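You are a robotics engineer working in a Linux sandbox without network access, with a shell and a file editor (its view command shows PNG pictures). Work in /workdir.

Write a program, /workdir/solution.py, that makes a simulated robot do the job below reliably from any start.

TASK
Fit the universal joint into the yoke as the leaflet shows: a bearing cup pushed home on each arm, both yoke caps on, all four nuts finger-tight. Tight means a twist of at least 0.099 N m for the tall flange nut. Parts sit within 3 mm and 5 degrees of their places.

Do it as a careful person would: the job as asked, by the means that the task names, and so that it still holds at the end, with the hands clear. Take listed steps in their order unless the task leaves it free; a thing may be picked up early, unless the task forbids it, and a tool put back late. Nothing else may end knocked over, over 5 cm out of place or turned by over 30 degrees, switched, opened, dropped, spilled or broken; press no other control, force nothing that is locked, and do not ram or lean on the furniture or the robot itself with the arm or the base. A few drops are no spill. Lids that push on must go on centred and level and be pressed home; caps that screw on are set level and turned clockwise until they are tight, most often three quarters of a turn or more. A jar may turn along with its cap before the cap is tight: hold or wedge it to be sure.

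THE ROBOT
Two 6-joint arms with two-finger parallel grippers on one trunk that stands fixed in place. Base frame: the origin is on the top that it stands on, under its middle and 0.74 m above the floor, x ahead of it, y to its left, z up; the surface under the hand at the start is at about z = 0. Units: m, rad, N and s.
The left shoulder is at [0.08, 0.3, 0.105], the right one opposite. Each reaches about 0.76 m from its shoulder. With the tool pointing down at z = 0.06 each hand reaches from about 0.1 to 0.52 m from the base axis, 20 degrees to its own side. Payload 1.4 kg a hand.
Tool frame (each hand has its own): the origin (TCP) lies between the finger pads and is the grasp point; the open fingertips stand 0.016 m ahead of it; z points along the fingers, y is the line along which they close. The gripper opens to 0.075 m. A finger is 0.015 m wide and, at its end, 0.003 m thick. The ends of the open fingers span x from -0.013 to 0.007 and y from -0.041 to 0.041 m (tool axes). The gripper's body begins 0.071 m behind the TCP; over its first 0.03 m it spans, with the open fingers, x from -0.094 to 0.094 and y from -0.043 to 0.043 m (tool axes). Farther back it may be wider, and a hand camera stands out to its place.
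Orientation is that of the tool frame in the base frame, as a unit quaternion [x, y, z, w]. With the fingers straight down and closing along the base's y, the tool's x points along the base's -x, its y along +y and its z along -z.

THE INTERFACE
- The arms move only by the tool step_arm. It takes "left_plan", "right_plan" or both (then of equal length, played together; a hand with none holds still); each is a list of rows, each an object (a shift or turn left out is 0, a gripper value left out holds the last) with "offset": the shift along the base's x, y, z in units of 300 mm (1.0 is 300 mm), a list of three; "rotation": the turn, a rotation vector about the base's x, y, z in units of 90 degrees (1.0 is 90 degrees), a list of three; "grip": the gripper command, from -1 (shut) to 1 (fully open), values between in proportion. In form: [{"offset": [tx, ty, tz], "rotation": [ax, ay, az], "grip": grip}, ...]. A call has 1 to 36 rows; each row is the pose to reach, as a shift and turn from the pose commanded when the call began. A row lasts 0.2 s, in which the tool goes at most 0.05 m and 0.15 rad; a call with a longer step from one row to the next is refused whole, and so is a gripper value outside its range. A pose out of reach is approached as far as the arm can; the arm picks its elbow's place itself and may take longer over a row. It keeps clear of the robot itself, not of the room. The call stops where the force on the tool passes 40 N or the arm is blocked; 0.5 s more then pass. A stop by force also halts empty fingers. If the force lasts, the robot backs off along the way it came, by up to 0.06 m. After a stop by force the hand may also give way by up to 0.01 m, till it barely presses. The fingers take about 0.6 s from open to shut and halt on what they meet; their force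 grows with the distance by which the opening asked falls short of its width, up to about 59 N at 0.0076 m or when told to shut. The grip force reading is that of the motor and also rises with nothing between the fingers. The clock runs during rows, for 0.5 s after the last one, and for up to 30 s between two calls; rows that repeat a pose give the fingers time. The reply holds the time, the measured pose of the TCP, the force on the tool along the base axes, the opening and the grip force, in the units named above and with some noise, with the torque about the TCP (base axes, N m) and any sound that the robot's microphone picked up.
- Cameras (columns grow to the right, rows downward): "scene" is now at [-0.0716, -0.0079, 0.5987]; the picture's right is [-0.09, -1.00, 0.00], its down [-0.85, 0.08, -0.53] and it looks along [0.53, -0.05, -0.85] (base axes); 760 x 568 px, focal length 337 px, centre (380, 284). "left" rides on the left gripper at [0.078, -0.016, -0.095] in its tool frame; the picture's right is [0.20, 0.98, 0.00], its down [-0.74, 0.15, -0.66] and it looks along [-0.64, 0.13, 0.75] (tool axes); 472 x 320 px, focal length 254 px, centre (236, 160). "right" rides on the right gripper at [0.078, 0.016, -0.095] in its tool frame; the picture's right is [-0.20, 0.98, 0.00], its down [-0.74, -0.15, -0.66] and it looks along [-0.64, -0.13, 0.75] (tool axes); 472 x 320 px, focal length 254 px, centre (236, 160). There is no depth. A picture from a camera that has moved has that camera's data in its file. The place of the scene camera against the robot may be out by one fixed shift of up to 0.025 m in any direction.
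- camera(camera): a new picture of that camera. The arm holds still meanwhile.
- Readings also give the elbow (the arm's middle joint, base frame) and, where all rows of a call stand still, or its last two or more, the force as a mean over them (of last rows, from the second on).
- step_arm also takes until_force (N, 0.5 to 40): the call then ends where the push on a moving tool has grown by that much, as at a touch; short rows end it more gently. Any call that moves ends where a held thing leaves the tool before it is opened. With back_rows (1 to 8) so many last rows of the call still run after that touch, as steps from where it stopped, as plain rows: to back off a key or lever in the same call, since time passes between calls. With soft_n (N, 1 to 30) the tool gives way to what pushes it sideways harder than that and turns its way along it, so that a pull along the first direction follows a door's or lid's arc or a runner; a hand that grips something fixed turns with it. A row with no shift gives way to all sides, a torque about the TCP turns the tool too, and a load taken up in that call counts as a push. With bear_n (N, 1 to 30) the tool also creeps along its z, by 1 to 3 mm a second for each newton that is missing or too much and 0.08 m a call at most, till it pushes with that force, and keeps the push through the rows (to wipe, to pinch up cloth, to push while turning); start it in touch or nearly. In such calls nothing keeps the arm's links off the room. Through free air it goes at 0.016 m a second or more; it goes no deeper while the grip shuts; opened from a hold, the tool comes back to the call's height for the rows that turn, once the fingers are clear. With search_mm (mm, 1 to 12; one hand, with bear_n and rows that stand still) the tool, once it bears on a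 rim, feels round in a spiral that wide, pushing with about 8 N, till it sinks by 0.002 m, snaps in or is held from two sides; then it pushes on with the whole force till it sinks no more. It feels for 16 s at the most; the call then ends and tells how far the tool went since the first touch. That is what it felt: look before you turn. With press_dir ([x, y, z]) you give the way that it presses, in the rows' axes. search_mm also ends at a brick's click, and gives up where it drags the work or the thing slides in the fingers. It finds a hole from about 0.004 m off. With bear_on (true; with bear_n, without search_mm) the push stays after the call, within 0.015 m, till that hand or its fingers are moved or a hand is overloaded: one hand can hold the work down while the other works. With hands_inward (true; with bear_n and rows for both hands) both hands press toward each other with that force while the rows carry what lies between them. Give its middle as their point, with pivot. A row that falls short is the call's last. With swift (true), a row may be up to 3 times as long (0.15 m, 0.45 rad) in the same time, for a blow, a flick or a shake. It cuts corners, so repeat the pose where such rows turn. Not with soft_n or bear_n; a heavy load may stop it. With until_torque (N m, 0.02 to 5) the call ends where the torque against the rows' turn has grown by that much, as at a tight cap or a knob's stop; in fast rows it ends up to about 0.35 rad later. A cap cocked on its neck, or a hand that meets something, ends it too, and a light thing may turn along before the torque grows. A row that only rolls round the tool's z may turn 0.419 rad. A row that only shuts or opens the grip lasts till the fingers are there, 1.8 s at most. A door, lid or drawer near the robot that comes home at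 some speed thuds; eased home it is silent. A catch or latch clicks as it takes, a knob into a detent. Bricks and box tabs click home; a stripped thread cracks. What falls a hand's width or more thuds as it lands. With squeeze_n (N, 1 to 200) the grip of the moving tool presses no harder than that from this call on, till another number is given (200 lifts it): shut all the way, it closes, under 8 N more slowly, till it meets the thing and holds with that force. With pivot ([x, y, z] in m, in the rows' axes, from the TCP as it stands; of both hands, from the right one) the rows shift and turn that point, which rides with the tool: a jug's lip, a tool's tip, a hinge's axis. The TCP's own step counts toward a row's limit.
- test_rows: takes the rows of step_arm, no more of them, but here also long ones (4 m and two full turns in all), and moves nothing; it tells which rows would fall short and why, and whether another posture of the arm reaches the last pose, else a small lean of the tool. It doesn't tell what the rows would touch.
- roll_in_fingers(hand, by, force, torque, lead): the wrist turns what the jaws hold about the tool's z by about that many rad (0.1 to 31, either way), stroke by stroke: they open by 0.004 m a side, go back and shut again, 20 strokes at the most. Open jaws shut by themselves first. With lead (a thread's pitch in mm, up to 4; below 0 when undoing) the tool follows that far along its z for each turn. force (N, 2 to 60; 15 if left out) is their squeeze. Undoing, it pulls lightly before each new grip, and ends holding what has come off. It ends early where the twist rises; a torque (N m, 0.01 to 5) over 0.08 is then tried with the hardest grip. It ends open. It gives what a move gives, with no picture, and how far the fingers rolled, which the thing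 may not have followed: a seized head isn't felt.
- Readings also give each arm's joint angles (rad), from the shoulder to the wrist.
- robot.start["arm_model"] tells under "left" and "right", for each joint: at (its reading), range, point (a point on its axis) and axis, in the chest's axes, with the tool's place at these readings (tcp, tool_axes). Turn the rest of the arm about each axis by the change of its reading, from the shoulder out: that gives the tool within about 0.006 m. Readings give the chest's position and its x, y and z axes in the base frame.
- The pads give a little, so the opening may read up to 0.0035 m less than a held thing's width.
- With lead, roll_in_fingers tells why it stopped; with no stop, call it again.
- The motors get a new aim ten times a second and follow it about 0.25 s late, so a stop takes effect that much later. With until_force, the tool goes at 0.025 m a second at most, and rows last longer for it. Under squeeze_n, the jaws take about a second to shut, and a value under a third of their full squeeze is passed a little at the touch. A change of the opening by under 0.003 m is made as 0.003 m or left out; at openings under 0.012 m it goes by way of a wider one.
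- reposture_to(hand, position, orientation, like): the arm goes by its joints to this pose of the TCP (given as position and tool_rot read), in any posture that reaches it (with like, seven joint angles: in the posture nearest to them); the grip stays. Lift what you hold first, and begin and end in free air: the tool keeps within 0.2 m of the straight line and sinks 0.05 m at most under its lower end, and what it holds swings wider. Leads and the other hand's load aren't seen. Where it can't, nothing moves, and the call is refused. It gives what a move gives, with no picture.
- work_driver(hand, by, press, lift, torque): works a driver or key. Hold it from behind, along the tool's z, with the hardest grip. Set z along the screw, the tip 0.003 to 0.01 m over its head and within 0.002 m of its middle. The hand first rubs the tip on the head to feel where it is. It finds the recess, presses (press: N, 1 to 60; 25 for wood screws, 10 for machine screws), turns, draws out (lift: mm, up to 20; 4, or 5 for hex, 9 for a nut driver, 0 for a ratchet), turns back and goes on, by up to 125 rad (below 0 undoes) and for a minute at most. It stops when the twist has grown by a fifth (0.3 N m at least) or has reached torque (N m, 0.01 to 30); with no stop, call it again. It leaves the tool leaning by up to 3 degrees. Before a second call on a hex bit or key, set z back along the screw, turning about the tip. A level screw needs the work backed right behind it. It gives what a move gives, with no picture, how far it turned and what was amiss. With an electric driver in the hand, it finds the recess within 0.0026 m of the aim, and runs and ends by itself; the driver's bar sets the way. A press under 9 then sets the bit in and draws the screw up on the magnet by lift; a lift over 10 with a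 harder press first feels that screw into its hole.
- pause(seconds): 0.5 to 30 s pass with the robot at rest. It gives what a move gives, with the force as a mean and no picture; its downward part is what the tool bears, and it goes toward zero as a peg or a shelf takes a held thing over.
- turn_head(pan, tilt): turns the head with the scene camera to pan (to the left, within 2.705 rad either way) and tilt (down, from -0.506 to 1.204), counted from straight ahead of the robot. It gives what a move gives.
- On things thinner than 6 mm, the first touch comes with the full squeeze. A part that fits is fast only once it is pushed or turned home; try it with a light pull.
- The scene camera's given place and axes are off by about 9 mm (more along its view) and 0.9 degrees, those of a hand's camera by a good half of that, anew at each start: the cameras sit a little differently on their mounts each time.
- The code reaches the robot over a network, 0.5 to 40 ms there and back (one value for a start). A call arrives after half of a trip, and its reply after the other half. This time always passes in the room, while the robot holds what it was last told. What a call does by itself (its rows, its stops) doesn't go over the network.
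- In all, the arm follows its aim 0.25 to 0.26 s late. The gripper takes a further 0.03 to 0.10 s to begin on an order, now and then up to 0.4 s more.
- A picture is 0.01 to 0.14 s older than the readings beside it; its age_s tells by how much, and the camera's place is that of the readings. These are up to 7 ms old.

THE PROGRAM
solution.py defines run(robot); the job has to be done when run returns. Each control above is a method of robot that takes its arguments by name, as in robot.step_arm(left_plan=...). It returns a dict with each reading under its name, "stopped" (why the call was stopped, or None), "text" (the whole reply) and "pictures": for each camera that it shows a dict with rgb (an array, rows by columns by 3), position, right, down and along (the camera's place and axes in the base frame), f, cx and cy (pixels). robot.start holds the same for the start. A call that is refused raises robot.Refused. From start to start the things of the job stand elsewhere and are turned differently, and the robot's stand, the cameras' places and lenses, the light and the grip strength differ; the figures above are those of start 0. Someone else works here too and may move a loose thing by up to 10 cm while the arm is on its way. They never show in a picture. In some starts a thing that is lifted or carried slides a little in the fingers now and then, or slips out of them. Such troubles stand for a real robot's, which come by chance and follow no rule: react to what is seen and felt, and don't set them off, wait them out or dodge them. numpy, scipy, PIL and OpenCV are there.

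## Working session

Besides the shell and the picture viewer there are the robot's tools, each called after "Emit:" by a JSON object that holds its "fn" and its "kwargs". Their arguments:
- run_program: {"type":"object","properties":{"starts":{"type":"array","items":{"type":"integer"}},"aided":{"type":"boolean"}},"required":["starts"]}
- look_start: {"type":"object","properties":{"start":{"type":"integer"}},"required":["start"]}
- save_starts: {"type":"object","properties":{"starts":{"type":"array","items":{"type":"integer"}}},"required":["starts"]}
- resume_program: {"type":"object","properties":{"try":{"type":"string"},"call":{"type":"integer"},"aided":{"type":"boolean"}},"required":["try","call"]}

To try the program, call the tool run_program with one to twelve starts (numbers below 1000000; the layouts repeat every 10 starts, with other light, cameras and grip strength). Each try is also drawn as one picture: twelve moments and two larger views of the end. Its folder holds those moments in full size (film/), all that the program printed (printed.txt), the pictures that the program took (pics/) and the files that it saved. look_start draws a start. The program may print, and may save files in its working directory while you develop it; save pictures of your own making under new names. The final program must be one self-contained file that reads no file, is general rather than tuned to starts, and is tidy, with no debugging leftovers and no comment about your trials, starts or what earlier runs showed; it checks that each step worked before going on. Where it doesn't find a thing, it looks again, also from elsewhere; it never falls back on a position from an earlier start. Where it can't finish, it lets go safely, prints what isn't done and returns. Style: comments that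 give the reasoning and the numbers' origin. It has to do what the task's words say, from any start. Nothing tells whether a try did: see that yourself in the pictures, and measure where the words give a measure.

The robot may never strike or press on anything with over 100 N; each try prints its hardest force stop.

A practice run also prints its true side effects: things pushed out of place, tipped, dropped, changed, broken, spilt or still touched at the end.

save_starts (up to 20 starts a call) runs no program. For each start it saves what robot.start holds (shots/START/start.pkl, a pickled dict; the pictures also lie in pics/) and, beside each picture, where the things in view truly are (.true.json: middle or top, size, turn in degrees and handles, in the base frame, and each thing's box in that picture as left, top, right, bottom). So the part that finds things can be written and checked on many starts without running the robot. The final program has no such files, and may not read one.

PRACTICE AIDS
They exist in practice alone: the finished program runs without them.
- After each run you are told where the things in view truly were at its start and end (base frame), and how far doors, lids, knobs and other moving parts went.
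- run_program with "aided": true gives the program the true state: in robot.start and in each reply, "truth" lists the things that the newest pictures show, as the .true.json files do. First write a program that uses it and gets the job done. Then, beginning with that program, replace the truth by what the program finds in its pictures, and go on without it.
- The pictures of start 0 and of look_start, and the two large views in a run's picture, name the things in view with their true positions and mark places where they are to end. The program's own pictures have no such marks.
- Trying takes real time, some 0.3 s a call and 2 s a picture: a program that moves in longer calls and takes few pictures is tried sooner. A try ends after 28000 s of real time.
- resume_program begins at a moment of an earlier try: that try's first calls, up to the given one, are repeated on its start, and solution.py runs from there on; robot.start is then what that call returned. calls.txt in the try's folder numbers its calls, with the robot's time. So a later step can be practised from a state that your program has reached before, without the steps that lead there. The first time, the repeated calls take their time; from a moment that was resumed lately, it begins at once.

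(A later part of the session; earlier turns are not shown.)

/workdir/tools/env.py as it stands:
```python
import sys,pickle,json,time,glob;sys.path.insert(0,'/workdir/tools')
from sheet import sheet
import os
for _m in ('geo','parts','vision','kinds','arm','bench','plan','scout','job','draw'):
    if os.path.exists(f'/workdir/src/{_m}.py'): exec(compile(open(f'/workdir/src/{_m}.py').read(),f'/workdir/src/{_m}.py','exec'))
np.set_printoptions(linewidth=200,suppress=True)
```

```bash
cd /workdir && cat src/bench.py && cat src/dbg.py
```

```text
# ---------------------------------------------------------------- the bench

CELL = 0.004
MAP_CORNER, MAP_CELLS = np.array([-0.5, -1.0]), (350, 500)      # all that the arms can reach
UNSEEN, GREEN, WOOD, PLATE, DARK, LIGHT, STAIN = range(7)       # the last three: a blob, of metal or not
AXIS = pose(AXIS_HEIGHT * MM * EZ)


def opened(mask, pixels):
    """The mask without what is narrower than so many pixels."""
    return cv2.morphologyEx(mask.astype(np.uint8), cv2.MORPH_OPEN, np.ones((pixels, pixels), np.uint8)) > 0


def grown(mask, pixels):
    return cv2.dilate(mask.astype(np.uint8), np.ones((2 * pixels + 1,) * 2, np.uint8)) > 0


def distance_from(mask):
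    """Each cell's distance from the marked ones, below 0 among them."""
    outside, inside = (cv2.distanceTransform(m.astype(np.uint8), cv2.DIST_L2, 5) for m in (~mask, mask))
    return np.clip(outside - inside, -500, 500) * CELL


def nearest_value(values, known):
    """For each cell, the value of the nearest known one."""
    return values[tuple(ndimage.distance_transform_edt(~known, return_distances=False, return_indices=True))]


def column_distance(beside, above):
    return np.hypot(np.maximum(beside, 0), np.maximum(above, 0)) + np.minimum(np.maximum(beside, above), 0)


def settled(place, before):
    """A part that has slid and turned on the bench to about this place has kept its height and its tilt."""
    step = gap(before, place)
    return nudged(before, step * [1, 1, 0, 0, 0, 1])


class Thing:
    def __init__(self, kind, place):
        self.kind, self.place = kind, place


class Bench:
    """What stands and lies round the robot, as the pictures have shown it.

    All places count from the yoke as the scene camera first showed it; each hand is tied to that.
    """

    def __init__(self, yoke):
        self.yoke, self.leaflet = yoke, []
        self.fitted, self.loose = [], []        # things in the yoke, and those that were seen from close by
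        self.firm = []                          # fitted things that have no play left: they are marks, like the yoke
        self.cells = np.dstack([*(np.indices(MAP_CELLS) * CELL + MAP_CORNER[:, None, None]),
                                np.full(MAP_CELLS, BOARD_TOP * MM)])
        self.labels = np.full(MAP_CELLS, UNSEEN, np.uint8)
        self.top, self.walls = np.ones(MAP_CELLS, bool), np.zeros(MAP_CELLS, bool)
        self.swept = {kind: np.zeros(MAP_CELLS, np.uint8) for kind in KINDS}       # how often it was sought there in vain
        self.layers = []

    def index(self, points):
        return tuple(np.clip(((points[..., :2] - MAP_CORNER) / CELL + 0.5).astype(int), 0, np.array(MAP_CELLS) - 1).T)

    def near(self, point, radius):
        return np.linalg.norm(self.cells[..., :2] - point[:2], axis=-1) < radius

    def assembly(self, without=None):
        return [(YOKE, self.yoke)] + [(thing.kind.shape, thing.place) for thing in self.fitted if thing is not without]

    def sample(self, picture, image):
        """An image's value at each cell; 0 where the cell is out of view or seen too flatly."""
        offsets = self.cells - picture.camera[:3, 3]
        values = cv2.remap(image.astype(np.uint8), picture.project(self.cells).astype(np.float32), None, cv2.INTER_NEAREST)
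        return values * (np.linalg.norm(offsets, axis=-1) < -2.6 * offsets[..., 2]) * (offsets @ picture.camera[:3, 2] > 0.02)

    # ---- tall things

    def gather(self, pictures, test, hidden, robot):
        """For each cell: 1 where a test of its pixel holds, -1 where it does not, 0 where no picture shows it."""
        found = np.zeros(MAP_CELLS, np.uint8)
        for picture in pictures:
            values = self.sample(picture, (1 + test(picture)) * ~picture.cover(hidden, 0.012, robot))
            found = np.where(found > 0, found, values)
        return np.array([0, -1, 1], np.float32)[found]

    def find_leaflet(self, pictures, robot):
        """Its foot is a straight edge, 420 mm long, that faces the yoke and has bench past both ends."""
        bare = self.gather(pictures, lambda picture: picture.map("ground") > -0.2, self.assembly(), robot)
        around, best = self.cells[..., :2] - self.yoke[:2, 3], 0.5
        away, window = np.linalg.norm(around, axis=-1), np.dstack(np.indices((131, 131)) - 65) * CELL / MM
        for yaw in np.arange(-180, 0, 2) * DEG:
            u, v = np.moveaxis(window @ turn(yaw * EZ)[:2, :2], 2, 0)
            zones = [(abs(u) < 205) & (abs(v - 14) < 12), (abs(u) < 205) & (abs(v + 14) < 12),
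                     (abs(abs(u) - 228) < 14) & (abs(v - 10) < 8)]
            kernel = sum(share * zone / zone.sum() for share, zone in zip((-0.4, 0.3, 0.3), zones))
            scores = cv2.filter2D(bare, -1, kernel) * (away < 0.42) * (around @ turn(yaw * EZ)[:2, 1] > 0.7 * away)
            if scores.max() > best:
                best, foot = scores.max(), self.cells[np.unravel_index(scores.argmax(), MAP_CELLS)] * [1, 1, 0]
                self.leaflet = [(LEAFLET, lying_at(foot, yaw) @ pose(-LEAFLET.corners[:, 1].min() * EY))]

    def find_walls(self, pictures, robot):
        """Whatever else is wide and pale is taken to be tall. The floor is browner than the walls."""
        def is_pale(picture):
            tint = cv2.blur(picture.tint, (7, 7))
            return (np.abs(tint[..., 0] - 0.08) < 0.115) & (tint[..., 1] < -0.12) & (picture.light > 0.45)

        green = opened(self.gather(pictures, lambda picture: picture.like("green") > 0.5, self.leaflet, robot) > 0, 8)
        outline = cv2.convexHull(cv2.findNonZero(green.astype(np.uint8)))
        self.top = cv2.fillConvexPoly(np.zeros(MAP_CELLS, np.uint8), outline, 1) > 0
        pale = self.gather(pictures, is_pale, self.assembly() + self.leaflet, robot)
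        beyond = nearest_value(pale, (pale != 0) & ~grown(self.top, 5)) > 0
        self.walls = opened(np.where(self.top, pale > 0, beyond), 16)
        self.refresh()

    # ---- low things

    def chart(self, picture):
        """Enter what a picture shows: bare bench, and blobs small enough to be a part."""
        grounds = np.array([picture.like("green", 1.3), picture.like("wood"), picture.like("blue")])
        labels = (GREEN + grounds.argmax(0)).astype(np.uint8)
        # Bright metal mirrors the colour it lies on, but it stands out from the light around it.
        pixels_a_mm = picture.f * MM / picture.camera[2, 3]
        usual = cv2.medianBlur(np.clip(picture.light * 80, 0, 255).astype(np.uint8), 2 * int(20 * pixels_a_mm) + 1) / 80
        odd = (grounds.max(0) < 0.3) | (picture.light < 0.3) | (np.abs(picture.light - usual) > 0.3 * usual + 0.05)
        stroke = max(2, int(2.5 * pixels_a_mm))
        odd = ~opened(~opened(odd, 2), stroke)
        upper = Shape()
        upper.pieces = YOKE.pieces[1:]      # a part may lie on the plate
        hidden = picture.cover([(upper, self.yoke)] + self.assembly()[1:], 0.002) | picture.cover(self.leaflet, 0.006)
        known = picture.cover([(thing.kind.shape, thing.place) for thing in self.loose], 0.006)
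        cut = picture.cover(picture.fingers(), 0.002)
        cut[:2], cut[-2:], cut[:, :2], cut[:, -2:] = True, True, True, True
        count, blobs, boxes, middles = cv2.connectedComponentsWithStats(
            opened(odd & ~hidden & ~known & ~cut, stroke + 1).astype(np.uint8))
        depths = carry(inverse(picture.camera), picture.on_level(middles, 0.008))[:, 2]
        unsure = boxes[:, 2:4].max(1) * depths / picture.f > 0.11      # the spider is the widest part, 77 mm
        unsure[blobs[grown(cut, 2)]], unsure[0] = True, False
        # From close by even a nut shows some 20 square mm of plain grey; from afar its colour runs with the bench's.
        grey = np.bincount(blobs.ravel(), (picture.like("grey") > 0.5).ravel()) * (depths / picture.f) ** 2
        metal = (grey > 10 * MM * MM) | (depths > 0.35)
        labels[blobs > 0] = np.where(metal[blobs], np.where(picture.light < 0.75, DARK, LIGHT), STAIN)[blobs > 0]
        labels[hidden | known | cut | grown(unsure[blobs], stroke)] = UNSEEN
        seen = self.sample(picture, labels)
        self.labels = np.where(seen > 0, seen, self.labels)
        self.refresh()

    def clear_round(self, thing):
        """From now on the thing's own shape stands for it, and for its blob."""
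        close = self.near(thing.place[:3, 3], thing.kind.shape.reach + 0.03)
        close[close] = thing.kind.shape.distance(carry(inverse(thing.place), self.cells[close])) < 0.02
        self.labels[close] = nearest_value(self.labels, np.isin(self.labels, (GREEN, WOOD, PLATE)))[close]
        self.refresh()

    def enter(self, thing):
        if thing:
            self.loose = [other for other in self.loose if size((other.place - thing.place)[:3, 3]) > 0.012] + [thing]
            self.clear_round(thing)

    def known(self, kind):
        return [thing for thing in self.loose if thing.kind is kind]

    def forget(self, point, radius):
        """What lies there is no longer known; the board is taken to be where it was."""
        self.labels[self.near(point, radius) & (self.labels != WOOD)] = UNSEEN
        for counts in self.swept.values():
            counts[self.near(point, radius)] = 0
        dropped = [thing for thing in self.loose if size((thing.place[:3, 3] - point)[:2]) < radius + thing.kind.shape.reach]
        for thing in dropped:
            self.labels[self.near(thing.place[:3, 3], thing.kind.shape.reach)] = UNSEEN
            self.loose.remove(thing)
        self.refresh()

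    def hiding_places(self, kind, hint):
        """Points where a part may lie without a blob, and what speaks against each.

        The likeliest are those that no picture has shown, and for a cup the board, which it mirrors.
        """
        likely = opened((self.labels == UNSEEN) | ((self.labels == WOOD) & (kind is CUPS)), 4)
        points = self.cells[::4, ::4][(self.top & ~self.walls)[::4, ::4]]
        for shape, place in self.assembly() + self.leaflet:
            points = points[shape.distance(carry(inverse(place), points + 0.004 * EZ)) > 0.006]
        return zip(points, np.where(likely[self.index(points)], 1.3, 2.5) + 2 * np.linalg.norm(points - hint, axis=1))

    def refresh(self):
        """Distances from the walls, from the board, and from where a part does or may lie (27 mm at most)."""
        low = opened(self.labels == UNSEEN, 3) | (self.labels >= DARK)
        self.layers = [(distance_from(self.walls) - 0.015, 9.0), (distance_from(low), 0.027),
                       (distance_from(opened(self.labels == WOOD, 4)), BOARD_TOP * MM)]

    def footing(self, picture, shape, place):
        """A part's pose moved along the line of sight to the height of what shows round its foot."""
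        ray, lowest = (place - picture.camera)[:3, 3], carry(place, shape.corners)[:, 2].min()
        moved = {top: pose(ray * (top * MM - lowest) / ray[2]) @ place for top in (0, BOARD_TOP, PLATE_TOP)}
        if (np.abs((inverse(self.yoke) @ moved[PLATE_TOP])[:2, 3]) < YOKE.pieces[0][0].max(0)[:2] + MM).all():
            return moved[PLATE_TOP]
        ring = circle([*moved[BOARD_TOP][:2, 3], BOARD_TOP * MM], EZ, shape.reach + MM, 48)
        x, y = picture.project(ring[picture.visible(ring, self.assembly() + [(shape, moved[BOARD_TOP])])]).astype(int).T
        return moved[BOARD_TOP if picture.like("wood")[y, x].sum() > picture.like("green")[y, x].sum() else 0]

    def blobs(self):
        """Each blob's middle, and the labels of its cells."""
        count, blobs = cv2.connectedComponents(grown((self.labels >= DARK) & self.top, 1).astype(np.uint8))
        for k in range(1, count):
            cells = (blobs == k) & (self.labels >= DARK)
            if cells.sum() >= 4:
                yield self.cells[cells].mean(0), self.labels[cells]

    def glimpses(self, kind):
        """Each blob's middle, and how unlike that kind of part it is in size and shade."""
        for middle, labels in self.blobs():
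            light = np.mean(labels == LIGHT)
            shade = light if kind is CAPS else max(0.0, 1 - 4 * light)
            if (labels == STAIN).all():
                shade = 0.3 if kind is CUPS else 1.6        # a cup may mirror the board all over
            yield middle, abs(math.log(len(labels) * CELL ** 2 / kind.area)) + 1.5 * shade

    def locate(self, picture, kind, place, radius, tilts=(), spread=20, tries=1):
        """The merit and the match of a loose part that shows within so many metres of a pose.

        Along the line of sight it may be off by the spread (mm). With a merit above 1 the part is there.
        A large part counts for more, as its edges are less likely to fit by chance.
        """
        pieces, others, ray = single(kind.shape), self.assembly(), (place - picture.camera)[:3, 3]
        turns = [angle * DEG * EZ for angle in (-4, 0, 4)] + list(tilts)
        places = [nudged(place, np.r_[unit(ray) * depth * MM, vector]) for depth in (-4, 0, 4) for vector in turns]
        firmness, results = belief([spread, spread, 2.5], [10, 10, 5] if len(tilts) else [0.7, 0.7, 5]), [(0.0, None)]
        for _, start in picture.search(pieces, places, 2 + int(radius * picture.f / size(ray)), others, alone=True)[:tries]:
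            match = picture.fit(pieces, start, pose(place[:3, 3], start[:3, :3]), firmness, others)
            score = picture.slide(picture.template(pieces, match.place, others, alone=True), 0)[0]
            if match.count > 30:
                results.append((match.share + score + 0.11 * math.log(kind.area / NUTS.area), match))
        return max(results, key=lambda result: result[0])

    def sweep(self, picture, kind):
        """Scores and points where a close picture looks like this kind of part, blob or no blob; the best of each tile."""
        bare, others = picture.seen_from(picture.camera), [(thing.kind.shape, thing.place) for thing in self.loose]
        taken = picture.cover(self.assembly() + self.leaflet + others, 0.002)
        for pixel in grid(range(40, picture.extent[0], 80), range(40, picture.extent[1], 80)):
            foot = picture.on_level(pixel, 0.01) - 0.006 * EZ
            if size(foot - picture.camera[:3, 3]) < 0.33:
                places = [lying_at(foot, yaw) @ rest for rest, period in kind.rests for yaw in np.arange(0, period, 15 * DEG)]
                for score, place in bare.search(single(kind.shape), places, 40, alone=True)[:1]:
                    x, y = picture.project(place[:3, 3]).astype(int)
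                    if picture.visible(place[None, :3, 3])[0] and not taken[y, x]:
                        yield score, place[:3, 3]

    def identify(self, picture, point, sought=None, allowance=0.0):
        """The part that a close picture shows at about this point, or None. It may lean on something.

        One of the kind sought may fall short in merit by the allowance. A cap needs more: the board's edge is much like one.
        """
        pixel, guesses = picture.project(point), []
        radius = int(0.022 * picture.f / size(point - picture.camera[:3, 3]))
        for kind in (kind for kind in KINDS if sum(thing.kind is kind for thing in self.fitted) < kind.count):
            found = []
            for rest, period in kind.looks:
                foot = picture.on_level(pixel, rest[2, 3] + 0.004) - rest[2, 3] * EZ     # between bench and board
                places = [lying_at(foot, yaw) @ rest for yaw in np.arange(0, period, 10 * DEG)]
                found += picture.search(single(kind.shape), places, radius, self.assembly(), alone=True)[:2]
            for _, start in sorted(found, key=lambda entry: -entry[0])[:4]:
                start = self.footing(picture, kind.shape, start)
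                merit, match = self.locate(picture, kind, start, 0.003)
                if match and YOKE.distance(carry(inverse(self.yoke), match.place[None, :3, 3]))[0] > 3 * MM:    # no bolt head
                    # A part that is half hidden, or a lying nut, is a few lines that many things have.
                    merit -= 0.5 * np.mean(~picture.visible(carry(start, kind.shape.corners), self.assembly()))
                    merit -= 0.1 * (kind is NUTS and abs(start[2, 2]) < 0.5)
                    guesses.append((merit, kind, settled(match.place, start)))
        merit, kind, place = max(guesses, key=lambda guess: guess[0], default=(0, None, None))
        if 0.6 < merit < 1.25:
            tilts = np.vstack([circle((0, 0, 0), EZ, angle * DEG, 8) for angle in (20, 40)])
            leaning, match = self.locate(picture, kind, place, 0.006, tilts)
            if leaning > max(merit, 1) + 0.2:
                merit, place = leaning, self.footing(picture, kind.shape, match.place)
        return Thing(kind, place) if merit > 1 + 0.25 * (kind is CAPS) - allowance * (kind is sought) else None

    def sight(self, picture, expected, carried=(), rough=False):
        """The yoke as a hand's picture shows it. The hand is off by a few mm; if rough, by up to 6 degrees and 20 mm."""
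        pieces = single(YOKE) + [(thing.kind.shape, inverse(self.yoke) @ thing.place) for thing in self.firm]
        others = [(thing.kind.shape, thing.place) for thing in self.fitted if thing not in self.firm] + list(carried)
        depths, angles, pixels, firmness, reaches = (((-20, -10, 0, 10, 20), (-6, 0, 6), 70, belief(20, 4), (10, 8, 6, 4, 3, 2, 2))
                                                     if rough else ((-4, 0, 4), (0,), 16, belief(3, 0.5), (3, 3, 2, 2)))
        places = [pose(picture.camera[:3, 2] * depth * MM) @ expected @ spin(angle * DEG * EZ) for depth in depths for angle in angles]
        starts = [start for _, start in picture.search(pieces, places, pixels, others, level=False)[:3 if rough else 2]]
        return max((picture.fit(pieces, start, expected, firmness, others, reaches) for start in starts or [expected]),
                   key=lambda match: match.share)

    # ---- room

    def distance(self, points, without=None):
        """How far each point is from the bench and from all on it. What is known less well counts as nearer."""
        room, cells = points[:, 2].copy(), self.index(points)
        for beside, top in self.layers:
            room = np.minimum(room, column_distance(beside[cells], points[:, 2] - top))
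        solids = [(*solid, 0.0) for solid in self.assembly(without)] + [(*solid, 0.008) for solid in self.leaflet]
        for thing in self.loose:
            if thing is not without:
                solids.append((thing.kind.shape, thing.place, 0.002))
            if thing.kind is CUPS and thing.place[2, 3] > 0.019:
                solids.append((CRADLE, lying_at(thing.place[:3, 3], heading(thing.place[:3, 0])), 0.0))
        for shape, place, doubt in solids:
            near = np.flatnonzero(np.linalg.norm(points - place[:3, 3], axis=1) - shape.reach - doubt < np.minimum(room, 0.09))
            room[near] = np.minimum(room[near], shape.distance(carry(inverse(place), points[near])) - doubt)
        return room


def find_yoke(picture):
    """The best match of the yoke round any yellow blob (its rest for the spider), or None."""
    _, _, boxes, middles = cv2.connectedComponentsWithStats((picture.like("yellow", 1.3) > 0.4).astype(np.uint8))
    found = []
    for middle in middles[1:][boxes[1:, 4] > 30]:
        point = picture.on_level(middle, (AXIS_HEIGHT - 12) * MM) * [1, 1, 0]
        if size(point) < 0.6:
            found += picture.search(single(YOKE), [lying_at(point, yaw * DEG) for yaw in range(-180, 0, 6)], 8)[:1]
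    score, start = max(found, key=lambda entry: entry[0], default=(0, None))
    if score < 0.12:
        return None
    return picture.fit(single(YOKE), start, start, belief([20, 20, 15], [0.5, 0.5, 10]), reaches=(4, 3, 3, 2, 2)).place


# ---- development only: logs, overlays, checkpoints
import time as _time, traceback as _tb, builtins as _bi
class _P(_pk.Pickler):
    def persistent_id(s,o):
        if o is s.robot: return ('robot',)
        if isinstance(o,type) and globals().get(o.__name__) is o and o.__module__==__name__: return ('g',o.__name__)
        if isinstance(o,(Shape,Kind)):
            for k in ('YOKE','SPIDER','CUP','CAP','NUT','CRADLE','LEAFLET','SPIDERS','CUPS','CAPS','NUTS'):
                if globals()[k] is o: return ('g',k)
            for k,v in FINGERS.items():
                if v is o: return ('f',k)
class _U(_pk.Unpickler):
    def persistent_load(s,i): return s.robot if i[0]=='robot' else globals()[i[1]] if i[0]=='g' else FINGERS[i[1]]
CALLS=[0];_F=[None];_T0=_time.time();_cur=[None]
_out=open('log.txt','w')
def log(*a): _bi.print(f'[{CALLS[0]}]',*a,file=_out,flush=True)
def print(*a): log('PRINT',*a); _bi.print(*a)
def keep(f):
    import gzip
    f.link.rgb=f.link.shot=None; pl,f.planner=f.planner,None; pics=f.link.now.pop('pictures',None); cells=f.bench.cells; f.bench.cells=None; lay=f.bench.layers; f.bench.layers=None
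    with gzip.open(f'ck_{CALLS[0]:04d}.pkl','wb') as o:
        p=_P(o);p.robot=f.link.robot;p.dump((CALLS[0],f))
    f.planner=pl; f.bench.cells=cells; f.bench.layers=lay
    if pics: f.link.now['pictures']=pics
def restore(path,robot):
    import gzip
    with gzip.open(path,'rb') as o:
        u=_U(o);u.robot=robot;CALLS[0],f=u.load()
    f.bench.cells=Bench(f.bench.yoke).cells; f.bench.refresh(); _F[0]=f; f.bench.__dict__.setdefault('swept',Bench(f.bench.yoke).swept)
    f.__dict__.setdefault('searched',[]); f.room.__dict__.setdefault('leeway',0.0); f.room.__dict__.setdefault('stoppages',[]); f.room.__dict__.setdefault('chance',np.random.default_rng(0))
    for g in f.goals: g.__dict__.setdefault('rejected',None)
    if f.goals and not f.goals[0].thing: f.goals[0].rejected=next((t for t in f.bench.loose if t.place[2,3]>0.05),None)
    if not hasattr(f.bench,'firm'):
        f.bench.firm=[g.thing for g in f.goals if g.done and g.kind in (CAPS,NUTS)]
        for g in f.goals:
            if g.done and g.kind is CAPS: g.thing.place=g.seat
    return f
def _name(sh): return next((k for k in ('YOKE','SPIDER','CUP','CAP','NUT') if globals()[k] is sh),'fingers')
def _flush():
    c=_cur[0]
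    if c is None: return
    n,pic,rgb,fits,tag=c; _cur[0]=None
    items=[(sh,pic.camera@T) for sh,(T,m) in fits.items()]
    im=draw(pic,items,2,rgb=rgb); cv2.putText(im,f'{n} {tag} '+' '.join(f'{_name(sh)[:3]}{m.share:.2f}' for sh,(T,m) in fits.items()),(3,20),0,0.8,(255,255,0),2)
    cv2.imwrite(f'd{n:04d}.jpg',im[:,:,::-1],[1,88])
_do=Link.do;_tag=['']
def _logged(self,control,**k):
    r=_do(self,control,**k);CALLS[0]+=1
    if control=='camera': self.shot=dict(r['pictures'][k['camera']]); self.rgb=self.shot['rgb']
    else:
        extra=[l for l in r['text'].split('\n') if l and not l.startswith(('left_','right_','chest','head','t:','left joints allow','right joints allow','stops so far'))]
        if extra or r['stopped']: log('   ',control,r['stopped'],extra)
    return r
Link.do=_logged
_look=Hand.look
def _look2(self,*a,**k):
    _flush(); pic=_look(self,*a,**k); _cur[0]=(CALLS[0],pic,self.link.rgb,{},self.side[0]+' '+_tag[0])
    with open(f'p{CALLS[0]:04d}.pkl','wb') as o: _pk.dump(dict(side=self.side,camera=pic.camera,tool=pic.tool,mount=self.mount,width=self.width,tint=pic.bench_tint,truth=self.link.now.get('truth'),motors=pic.motors,shot={**self.link.shot,'rgb':cv2.imencode('.png',self.link.rgb)[1]}),o)
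    return pic
Hand.look=_look2
_fit=Picture.fit
def _fit2(self,pieces,start,expected,*a,**k):
    m=_fit(self,pieces,start,expected,*a,**k); c=_cur[0]
    if c and c[1] is self and pieces[0][0] not in FINGERS.values():
        sh=pieces[0][0]
        if sh not in c[3] or m.share>c[3][sh][1].share: c[3][sh]=(inverse(self.camera)@m.place,m)
        if _tag[0] not in ('inspect','confirm') or sh is YOKE:
            e=AXIS if sh is YOKE else np.eye(4)
            if not(sh is YOKE and _tag[0]=='calibrate'): log(f'      fit {_name(sh)} {m.share:.2f} n{m.count}',g6(expected@e,m.place@e))
    return m
Picture.fit=_fit2
_LAY={0:(0.225,-0.12),1:(0.225,-0.12),2:(0.274,-0.095),3:(0.227,-0.193),4:(0.275,-0.045),5:(0.275,-0.045),7:(0.275,-0.045),8:(0.275,-0.045),6:(0.225,-0.195),9:(0.275,-0.145)}
def _shift(f):
    y=f.bench.yoke[:2,3]; return np.r_[y-min(map(np.array,_LAY.values()),key=lambda p:size(p-y)),0]
def true_near(f,name,p):
    ts=[t for t in f.link.now.get('truth') or [] if t['name'].endswith(name)]
    if not ts: return ''
    t=min(ts,key=lambda t:size(t['centre']+_shift(f)-p))
    return f"truth {fmt((t['centre']+_shift(f)-p)*1e3,0)} y{t['yaw']} t{t['tilt']}"
def yo(T): return p6(inverse(_F[0].bench.yoke)@T)
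def _d(x):
    if isinstance(x,Hand): return x.side
    if isinstance(x,Goal): return x.name
    if isinstance(x,Kind): return x.name
    if isinstance(x,Thing): return f'{x.kind.name}{p6(x.place)} '+true_near(_F[0],x.kind.name,x.place[:3,3])
    if isinstance(x,Choice): return f'Choice({x.cost:.1f} {x.hand and x.hand.side} w={x.width} short={x.short} '+(f'grasp{p6(x.grasp)}' if x.grasp is not None else '')+(f' place{p6(x.place)}' if x.place is not None else '')+')'
    if isinstance(x,np.ndarray): return p6(x) if x.shape==(4,4) else fmt(x*1e3) if x.size<=12 else 'array'
    if isinstance(x,float): return f'{x:.4f}'
    return '' if isinstance(x,(Picture,list)) or x is None else str(x)
def trace(cls,name,tag=False,after=None,before=None,args=True):
    old=getattr(cls,name)
    def new(self,*a,**k):
        t=_time.process_time(); was=_tag[0]
        if before: before(self,*a)
        if tag: _tag[0]=name; log(f'> {name}',*map(_d,a),f't={_F[0].link.now["t"]} real={_time.time()-_T0:.0f}')
        try: r=old(self,*a,**k)
        finally: _tag[0]=was
        if not tag: log(f'   {name}',*(map(_d,a) if args else ()),'->',_d(r),f'({_time.process_time()-t:.1f}s)',after(self,r,*a) if after else '')
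        elif after: log(f'< {name}',after(self,r,*a))
        return r
    setattr(cls,name,new)
def _state(h,*a): return f'at{p6(h.place)} w={h.width*1e3:.1f} g={h.reading("gripper_force")} F={h.reading("ft_force")} M={h.reading("torque")}'
def _map(f,*a): cv2.imwrite(f'm{CALLS[0]:04d}.png',mapimg(f.bench)[0:660,50:950,::-1]); return ''
for _n in ('pick','put','finish'): trace(Fitter,_n,True,before=lambda f,*a:keep(f))
for _n in ('shove','insert','put_down','push','screw','check','visit','rescan','park','achieve','line_up'): trace(Fitter,_n,True)
trace(Fitter,'work_in',True,after=lambda f,r,*a:_d(r))
trace(Fitter,'survey',True,after=lambda f,r:_map(f)+p6(f.bench.yoke)+' leaflet '+' '.join(p6(T) for _,T in f.bench.leaflet))
trace(Fitter,'inspect',True,after=_map);trace(Fitter,'confirm',True)
trace(Fitter,'calibrate',True,after=lambda f,r,h:_map(f)+f'errors {fmt(h.errors/DEG)} base {fmt((h.chain.base-h.told_base)*1e3)} true {fmt(_shift(f)*1e3)} mount {g6(h.told_mount,h.mount)} {h.mount_share:.2f}')
trace(Bench,'identify');trace(Planner,'shove');trace(Planner,'put',args=False);trace(Fitter,'find')
_pp=Planner.pick
def _pp2(s,t,place=None):
    r=_pp(s,t,place)
    if place is None and t in s.room.bench.loose: log('   pick',_d(t),'->',_d(r))
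    return r
Planner.pick=_pp2
def _merit(cls,name,fn):
    old=getattr(cls,name)
    def new(*a,**k):
        r=old(*a,**k); fn(r,*a); return r
    setattr(cls,name,new)
_merit(Bench,'locate',lambda r,*a:_tag[0]=='pick' and log(f'      locate merit {r[0]:.2f}'))
_merit(Picture,'shows_through',lambda r,pic,sh,T,others:log(f'      through {r:.2f} score {pic.slide(pic.template(single(sh),T,others),0)[0]:.2f} along {abs(unit((T-pic.camera)[:3,3])@_F[0].way_out):.2f}'))
trace(Fitter,'relocate',args=False,after=lambda f,r,pic,t,*a:true_near(f,t.kind.name,r[:3,3]))
def _rel(f,T): return fmt(((T-f.seat)[:3,3]@f.seat[:3,:3])*1e3)
trace(Fitter,'watch',args=False,after=lambda f,r:f'{"" if r.tied else "UNTIED "}held{g6(f.taken,f.held.place)} off seat{_rel(f,r.tool@f.held.place)} '+true_near(f,f.held.kind.name,(r.tool@f.held.place)[:3,3]))
trace(Fitter,'measure',args=False,after=lambda f,r,*a:('' if r is None else f'off seat{_rel(f,r)} ')+true_near(f,f.goal.kind.name,(f.seat if r is None else r)[:3,3]))
trace(Hand,'glide',args=False,after=lambda h,r,*a:f'miss{g6(a[-1],h.place)} '+_state(h))
trace(Hand,'open_to',after=_state);trace(Hand,'press',args=False,after=lambda h,r,*a:f'{size(a[1]):.1f}N miss{g6(a[0],h.place)} '+_state(h))
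trace(Room,'travel',args=False,after=lambda s,r,h,q,*a:f'{h.side} miss{g6(h.chain.tool(q),h.place)} q={fmt(h.joints/DEG,0)} '+_state(h))
_run0=Hand.run
def _run2(h,*a,**k):
    q=h.joints; r=_run0(h,*a,**k)
    if 'until_torque' in k: log(f'   turn {r} by {(h.joints[5]-q[5])/DEG:.0f}',_state(h))
    return r
Hand.run=_run2
_init=Fitter.__init__
def _init2(f,robot):
    if RESUME: f.__dict__.update(restore(RESUME,robot).__dict__); f.link.now.update(robot.start)
    else: _init(f,robot)
    _F[0]=f
Fitter.__init__=_init2
_achieve=Fitter.achieve
def _achieve2(f,g):
    if f.goals.index(g)>=UNTIL: raise Trouble('enough')
    _achieve(f,g)
Fitter.achieve=_achieve2
_run=run
def run(robot):
    try: _run(robot)
    except Exception: print(_tb.format_exc())
    _flush(); log('end t',_F[0].link.now['t'],f'real {_time.time()-_T0:.0f} cpu {_time.process_time():.0f}')
```

```bash
cd /workdir && cat tools/t96.py tools/t97.py tools/lib.py tools/x.sh
```

```text
exec(open('/workdir/tools/lib.py').read())
d=rundir('49_81'); yoke=lying_at([0.226,-0.1205,0],-45*DEG); ims=[]
f=Fitter.__new__(Fitter); f.bench=Bench(yoke); f.goals=list(plan_of_work(yoke)); f.held=None
for g in f.goals[:3]: g.thing=Thing(g.kind,g.seat); f.bench.fitted.append(g.thing)
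f.goal=f.goals[2]
for n in (288,299,311,323,334,346):
    s=shot(d,n); p=Picture(s); p.in_front=[]; p.rgb=s['rgb']
    m=f.bench.sight(p,yoke,rough=True); p.camera=yoke@inverse(m.place)@p.camera; m=f.bench.sight(p,yoke); p.camera=yoke@inverse(m.place)@p.camera; p.tied=True
    f.follow_spider(p); T=f.measure(p,np.arange(0,0.02,1.5*MM))
    print(n,f'{m.share:.2f}','spider',p6(inverse(f.goals[0].seat)@f.goals[0].thing.place),'cup',None if T is None else (round(f.standing_out(T)*1e3,1),p6(inverse(f.goal.seat)@T)))
    im=draw(p,[(CUP,T if T is not None else f.seat),(SPIDER,f.goals[0].thing.place)],5,rgb=np.clip(s['rgb']*1.2,0,255).astype(np.uint8)); x,y=(p.project(f.seat[:3,3])*5).astype(int); ims.append(im[max(y-200,0):y+200,x-200:x+300])
    if n==299: ims.append(cv2.resize(s['rgb'],None,fx=5,fy=5,interpolation=cv2.INTER_CUBIC)[max(y-200,0):y+200,x-200:x+300])
Image.fromarray(np.hstack(ims[:4])).save('/workdir/v/a.png')
# offline walk of the planner: random poses of a part, ideal execution. usage: t97.py kinds n seed
exec(open('/workdir/tools/lib.py').read())
import multiprocessing as mp, re, collections
RUNS=['48_70','48_61','48_62','48_63','48_64','48_65','48_66','48_67','48_68','48_69']
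NAMES={'cup':['the cup of the second saddle','the cup of the second free arm'],'cap':['the second cap'],'nut':['the third nut'],'spider':['the spider']}
def state(run,name):
    d=rundir(run); L=open(d+'/log.txt').read().split('\n')
    i=next(i for i,l in enumerate(L) if '> achieve '+name in l); n=next(int(l[1:l.index(']')]) for l in L[i:] if '> put t=' in l)
    f=ck(d,n); f.held=None
    last=ck(d,max(int(os.path.basename(p)[3:7]) for p in glob.glob(d+'/ck_*.pkl')))
    for h,o in zip(f.hands,last.hands): h.calibrated=True; h.errors=o.errors; h.chain.base=o.chain.base; h.play=np.zeros(6)
    f.room.failures=[]; f.room.stoppages=[]
    return f
def walk(f,place,verbose=False,rng=None):
    kind=f.goal.kind; th=Thing(kind,place); P=None; path=[]; cramped=0; base=list(f.bench.loose)
    for step in range(14):
        f.room.leeway=min(0.6*cramped,3)*MM
        P=P or Planner(f.room,f.goal,f.seat); f.bench.loose=base+[th]
        c=P.pick(th)
        if c.cost>2*STOP_COST+2: c=P.shove(th,c)
        if not np.isfinite(c.cost):
            path.append('x'); cramped+=1; P=None
            if cramped>5: break
            continue
        if c.grasp is None: path.append('s'); th=Thing(kind,pose(c.short)@th.place); continue
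        f.bench.loose=base
        g=c.grasp@pose(rng.normal(size=3)*[0.7,0,0.7]*MM)@spin(rng.normal()*1.5*DEG*EY)
        c2=P.put(c.hand,g,c.width,False)
        if verbose: print(f'   pick {c.hand.side} {c.cost:.1f} w{c.width} grasp{p6(c.grasp)} -> put {c2.cost:.1f}',p6(c2.place) if c2.place is not None else None,c2.short)
        if not np.isfinite(c2.cost): path.append('!'); break
        if c2.short is not None: path.append(c.hand.side[0].upper()); f.bench.loose=base; return ''.join(path),True
        path.append(c.hand.side[0]); th=Thing(kind,kind.at_rest(c2.place))
    f.bench.loose=base
    return ''.join(path),False
def job(a):
    run,name,count,seed=a; f=state(run,name); kind=f.goal.kind; rng=np.random.default_rng(seed+int(run[-2:])); out=[]
    while len(out)<count:
        r=rng.uniform(0.07,0.3); p=f.bench.yoke[:3,3]+r*turn(rng.uniform(0,6.283)*EZ)@EX
        rest=kind.looks[rng.integers(len(kind.looks))][0]; T=lying_at(p*[1,1,0],rng.uniform(0,6.283))@rest
        pts=np.maximum(carry(T,kind.shape.corners),(-9,-9,0.006))
        if f.bench.labels[f.bench.index(p[None])][0]!=GREEN or f.bench.distance(pts).min()<0.002: continue
        if min(segment_distance(pts,a,b).min()-r for a,b,r in f.room.frame(f.hands[0]))<0: continue
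        t=time.process_time(); path,ok=walk(f,T,rng=np.random.default_rng(len(out))); out.append((run,name,len(out),T,path,ok,time.process_time()-t))
    return out
if __name__=='__main__':
    jobs=[(r,n,int(sys.argv[2]),int(sys.argv[3])) for k in sys.argv[1].split(',') for n in NAMES[k] for r in RUNS]
    with mp.Pool(int(os.environ.get('J',4))) as pool: res=sum(pool.map(job,jobs,1),[])
    pickle.dump(res,open(f'/workdir/v/walk_{sys.argv[1]}.pkl','wb'))
    for name in dict.fromkeys(r[1] for r in res):
        R=[r for r in res if r[1]==name]; print(name,'ok',sum(r[5] for r in R),'of',len(R),'lengths',sorted(collections.Counter(len(r[4]) for r in R).items()),f'cpu {np.mean([r[6] for r in R]):.1f}')
        for r in R:
            if not r[5] or len(r[4])>4: print('   ',r[0],r[2],p6(r[3]),r[4])
exec(open('/workdir/tools/env.py').read())
from PIL import Image
def rundir(n):
    r=str(n).split('_'); return glob.glob(f'/workdir/runs/{int(r[0]):03d}_start'+(r[1] if r[1:] else '*'))[0]
def shot(d,n,side=None):
    f=glob.glob(f'{d}/pics/{n:03d}_{side or "*"}.png')[0]; j=json.load(open(f[:-4]+'.json')); j['rgb']=np.array(Image.open(f).convert('RGB')); return j
def handpic(d,n):
    m=pickle.load(open(f'{d}/p{n:04d}.pkl','rb')); m['shot']['rgb']=cv2.imdecode(m['shot']['rgb'],1); p=Picture(m['shot'],m['tint']); p.rgb=m['shot']['rgb']; p.motors=m['motors']; p.camera=m['camera']; p.tool=m['tool']
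    p.in_front=[(FINGERS[s],inverse(m['mount'])@pose(s*m['width']/2*EY)) for s in (1,-1)]; p.meta=m; return p
import gzip
class _R: Refused=KeyError
class _U(pickle.Unpickler):
    def persistent_load(s,i): return _R() if i[0]=='robot' else globals()[i[1]] if i[0]=='g' else FINGERS[i[1]]
def ck(d,n):
    _,f=_U(gzip.open(f'{d}/ck_{n:04d}.pkl')).load(); f.bench.cells=Bench(f.bench.yoke).cells; f.bench.refresh(); f.bench.__dict__.setdefault('swept',Bench(f.bench.yoke).swept); [g.__dict__.setdefault('rejected',None) for g in f.goals]; f.__dict__.setdefault('searched',[]); f.room.__dict__.setdefault('leeway',0.0); f.room.__dict__.setdefault('stoppages',[]); f.room.__dict__.setdefault('chance',np.random.default_rng(0)); return f
def parts(room,hand,joints,width,load=None,without=None):
    self=room
    hinges, _, tools = hand.chain.hinges(np.reshape(joints, (-1, 6)))
    centres, radii = hand.balls(joints, width); skin = finger_points(width)
    if load: skin = np.vstack([skin, carry(load[1], load[0].corners[::1 + len(load[0].corners) // 60])])
    points = np.concatenate([carry_each(tools, skin), centres], 1); radii = np.r_[np.zeros(len(skin)), radii]
    rm = self.bench.distance(points.reshape(-1, 3), without).reshape(points.shape[:2]) - radii
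    some = np.r_[0:len(skin):5, len(skin):len(radii) - 4]
    own = [segment_distance(points[:, some], a, b) - radius - radii[some] for a, b, radius in self.frame(hand)]
    some, shoulder, elbow = some[:-7], hinges[:, 1, None], hinges[:, 2, None]
    own += [segment_distance(points[:, some], shoulder, end) - radius - radii[some] for end, radius in ((shoulder, 0.053), (elbow, 0.038))]
    other = self.hands[hand is self.hands[0]]
    (theirs,), their_radii = other.balls(other.from_motors(other.home))
    other_arm = np.linalg.norm(centres[:, :, None] - theirs, axis=-1) - radii[len(skin):, None] - their_radii
    return np.array([rm[:,:len(skin)].min(1),rm[:,len(skin):].min(1), other_arm.min((1, 2))] + [distance.min(1) for distance in own]).T*1e3
PARTS='fingers body other foot knuckle mast Rplate Rpost Lplate Lpost shoulder upper'
def why(f,th,spare=SPARE,top=8):
    print(PARTS)
    for h in f.hands:
        G=th.kind.grasps; holds=(th.place@th.kind.symmetries@G.poses[:,None]); W=np.broadcast_to(G.widths[:,None],holds.shape[:2]).ravel(); holds=holds.reshape(-1,4,4)
        q=h.chain.solve(holds); q2=h.chain.solve(HOVER@holds); ok=(np.minimum(h.margin(q),h.margin(q2))>0.05)&(holds[:,2,2]<-0.45)&(abs(holds[:,2,1])<0.55); rows=[]
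        for w in np.unique(W):
            s=ok&(W==w)
            if s.any(): rows+=list(zip(np.minimum(parts(f.room,h,q[s],min(w+spare,OPENING),without=th),parts(f.room,h,q2[s],min(w+spare,OPENING),without=th)),q[s],W[s]))
        rows.sort(key=lambda r:-r[0].min()); print(h.side,len(rows))
        for c,qq,w in rows[:top]: print('  ',fmt(c,0),fmt(qq/DEG,0),w)
#!/bin/bash
# x.sh [until] [checkpoint] -> development build ; x.sh final -> clean build
cd /workdir; M="src/geo.py src/parts.py src/vision.py src/kinds.py src/arm.py src/bench.py src/plan.py src/scout.py src/job.py"
if [ "$1" = final ]; then tools/mk.sh $M; exit; fi
echo -e "\nUNTIL=${1:-99};RESUME='${2:+/workdir/$2}'" > v/cfg.py
tools/mk.sh $M src/draw.py v/cfg.py src/dbg.py $3
```

```bash
cd /workdir && export OMP_NUM_THREADS=1 && (time J=2 python3 tools/t97.py cup 4 0) 2>&1 | tail -30; (time J=2 python3 tools/t97.py nut 5 0) 2>&1 | tail -20; (time J=2 python3 tools/t97.py spider 4 0) 2>&1 | tail -20
```

```text
the cup of the second saddle ok 40 of 40 lengths [(1, 12), (2, 28)] cpu 7.6
the cup of the second free arm ok 40 of 40 lengths [(1, 13), (2, 26), (3, 1)] cpu 4.7

real	4m13.181s
user	8m0.504s
sys	0m10.156s
Still running in the background as job /tmp/bash_jobs.1000/2e6ba4e49115 (pid 14466).
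```

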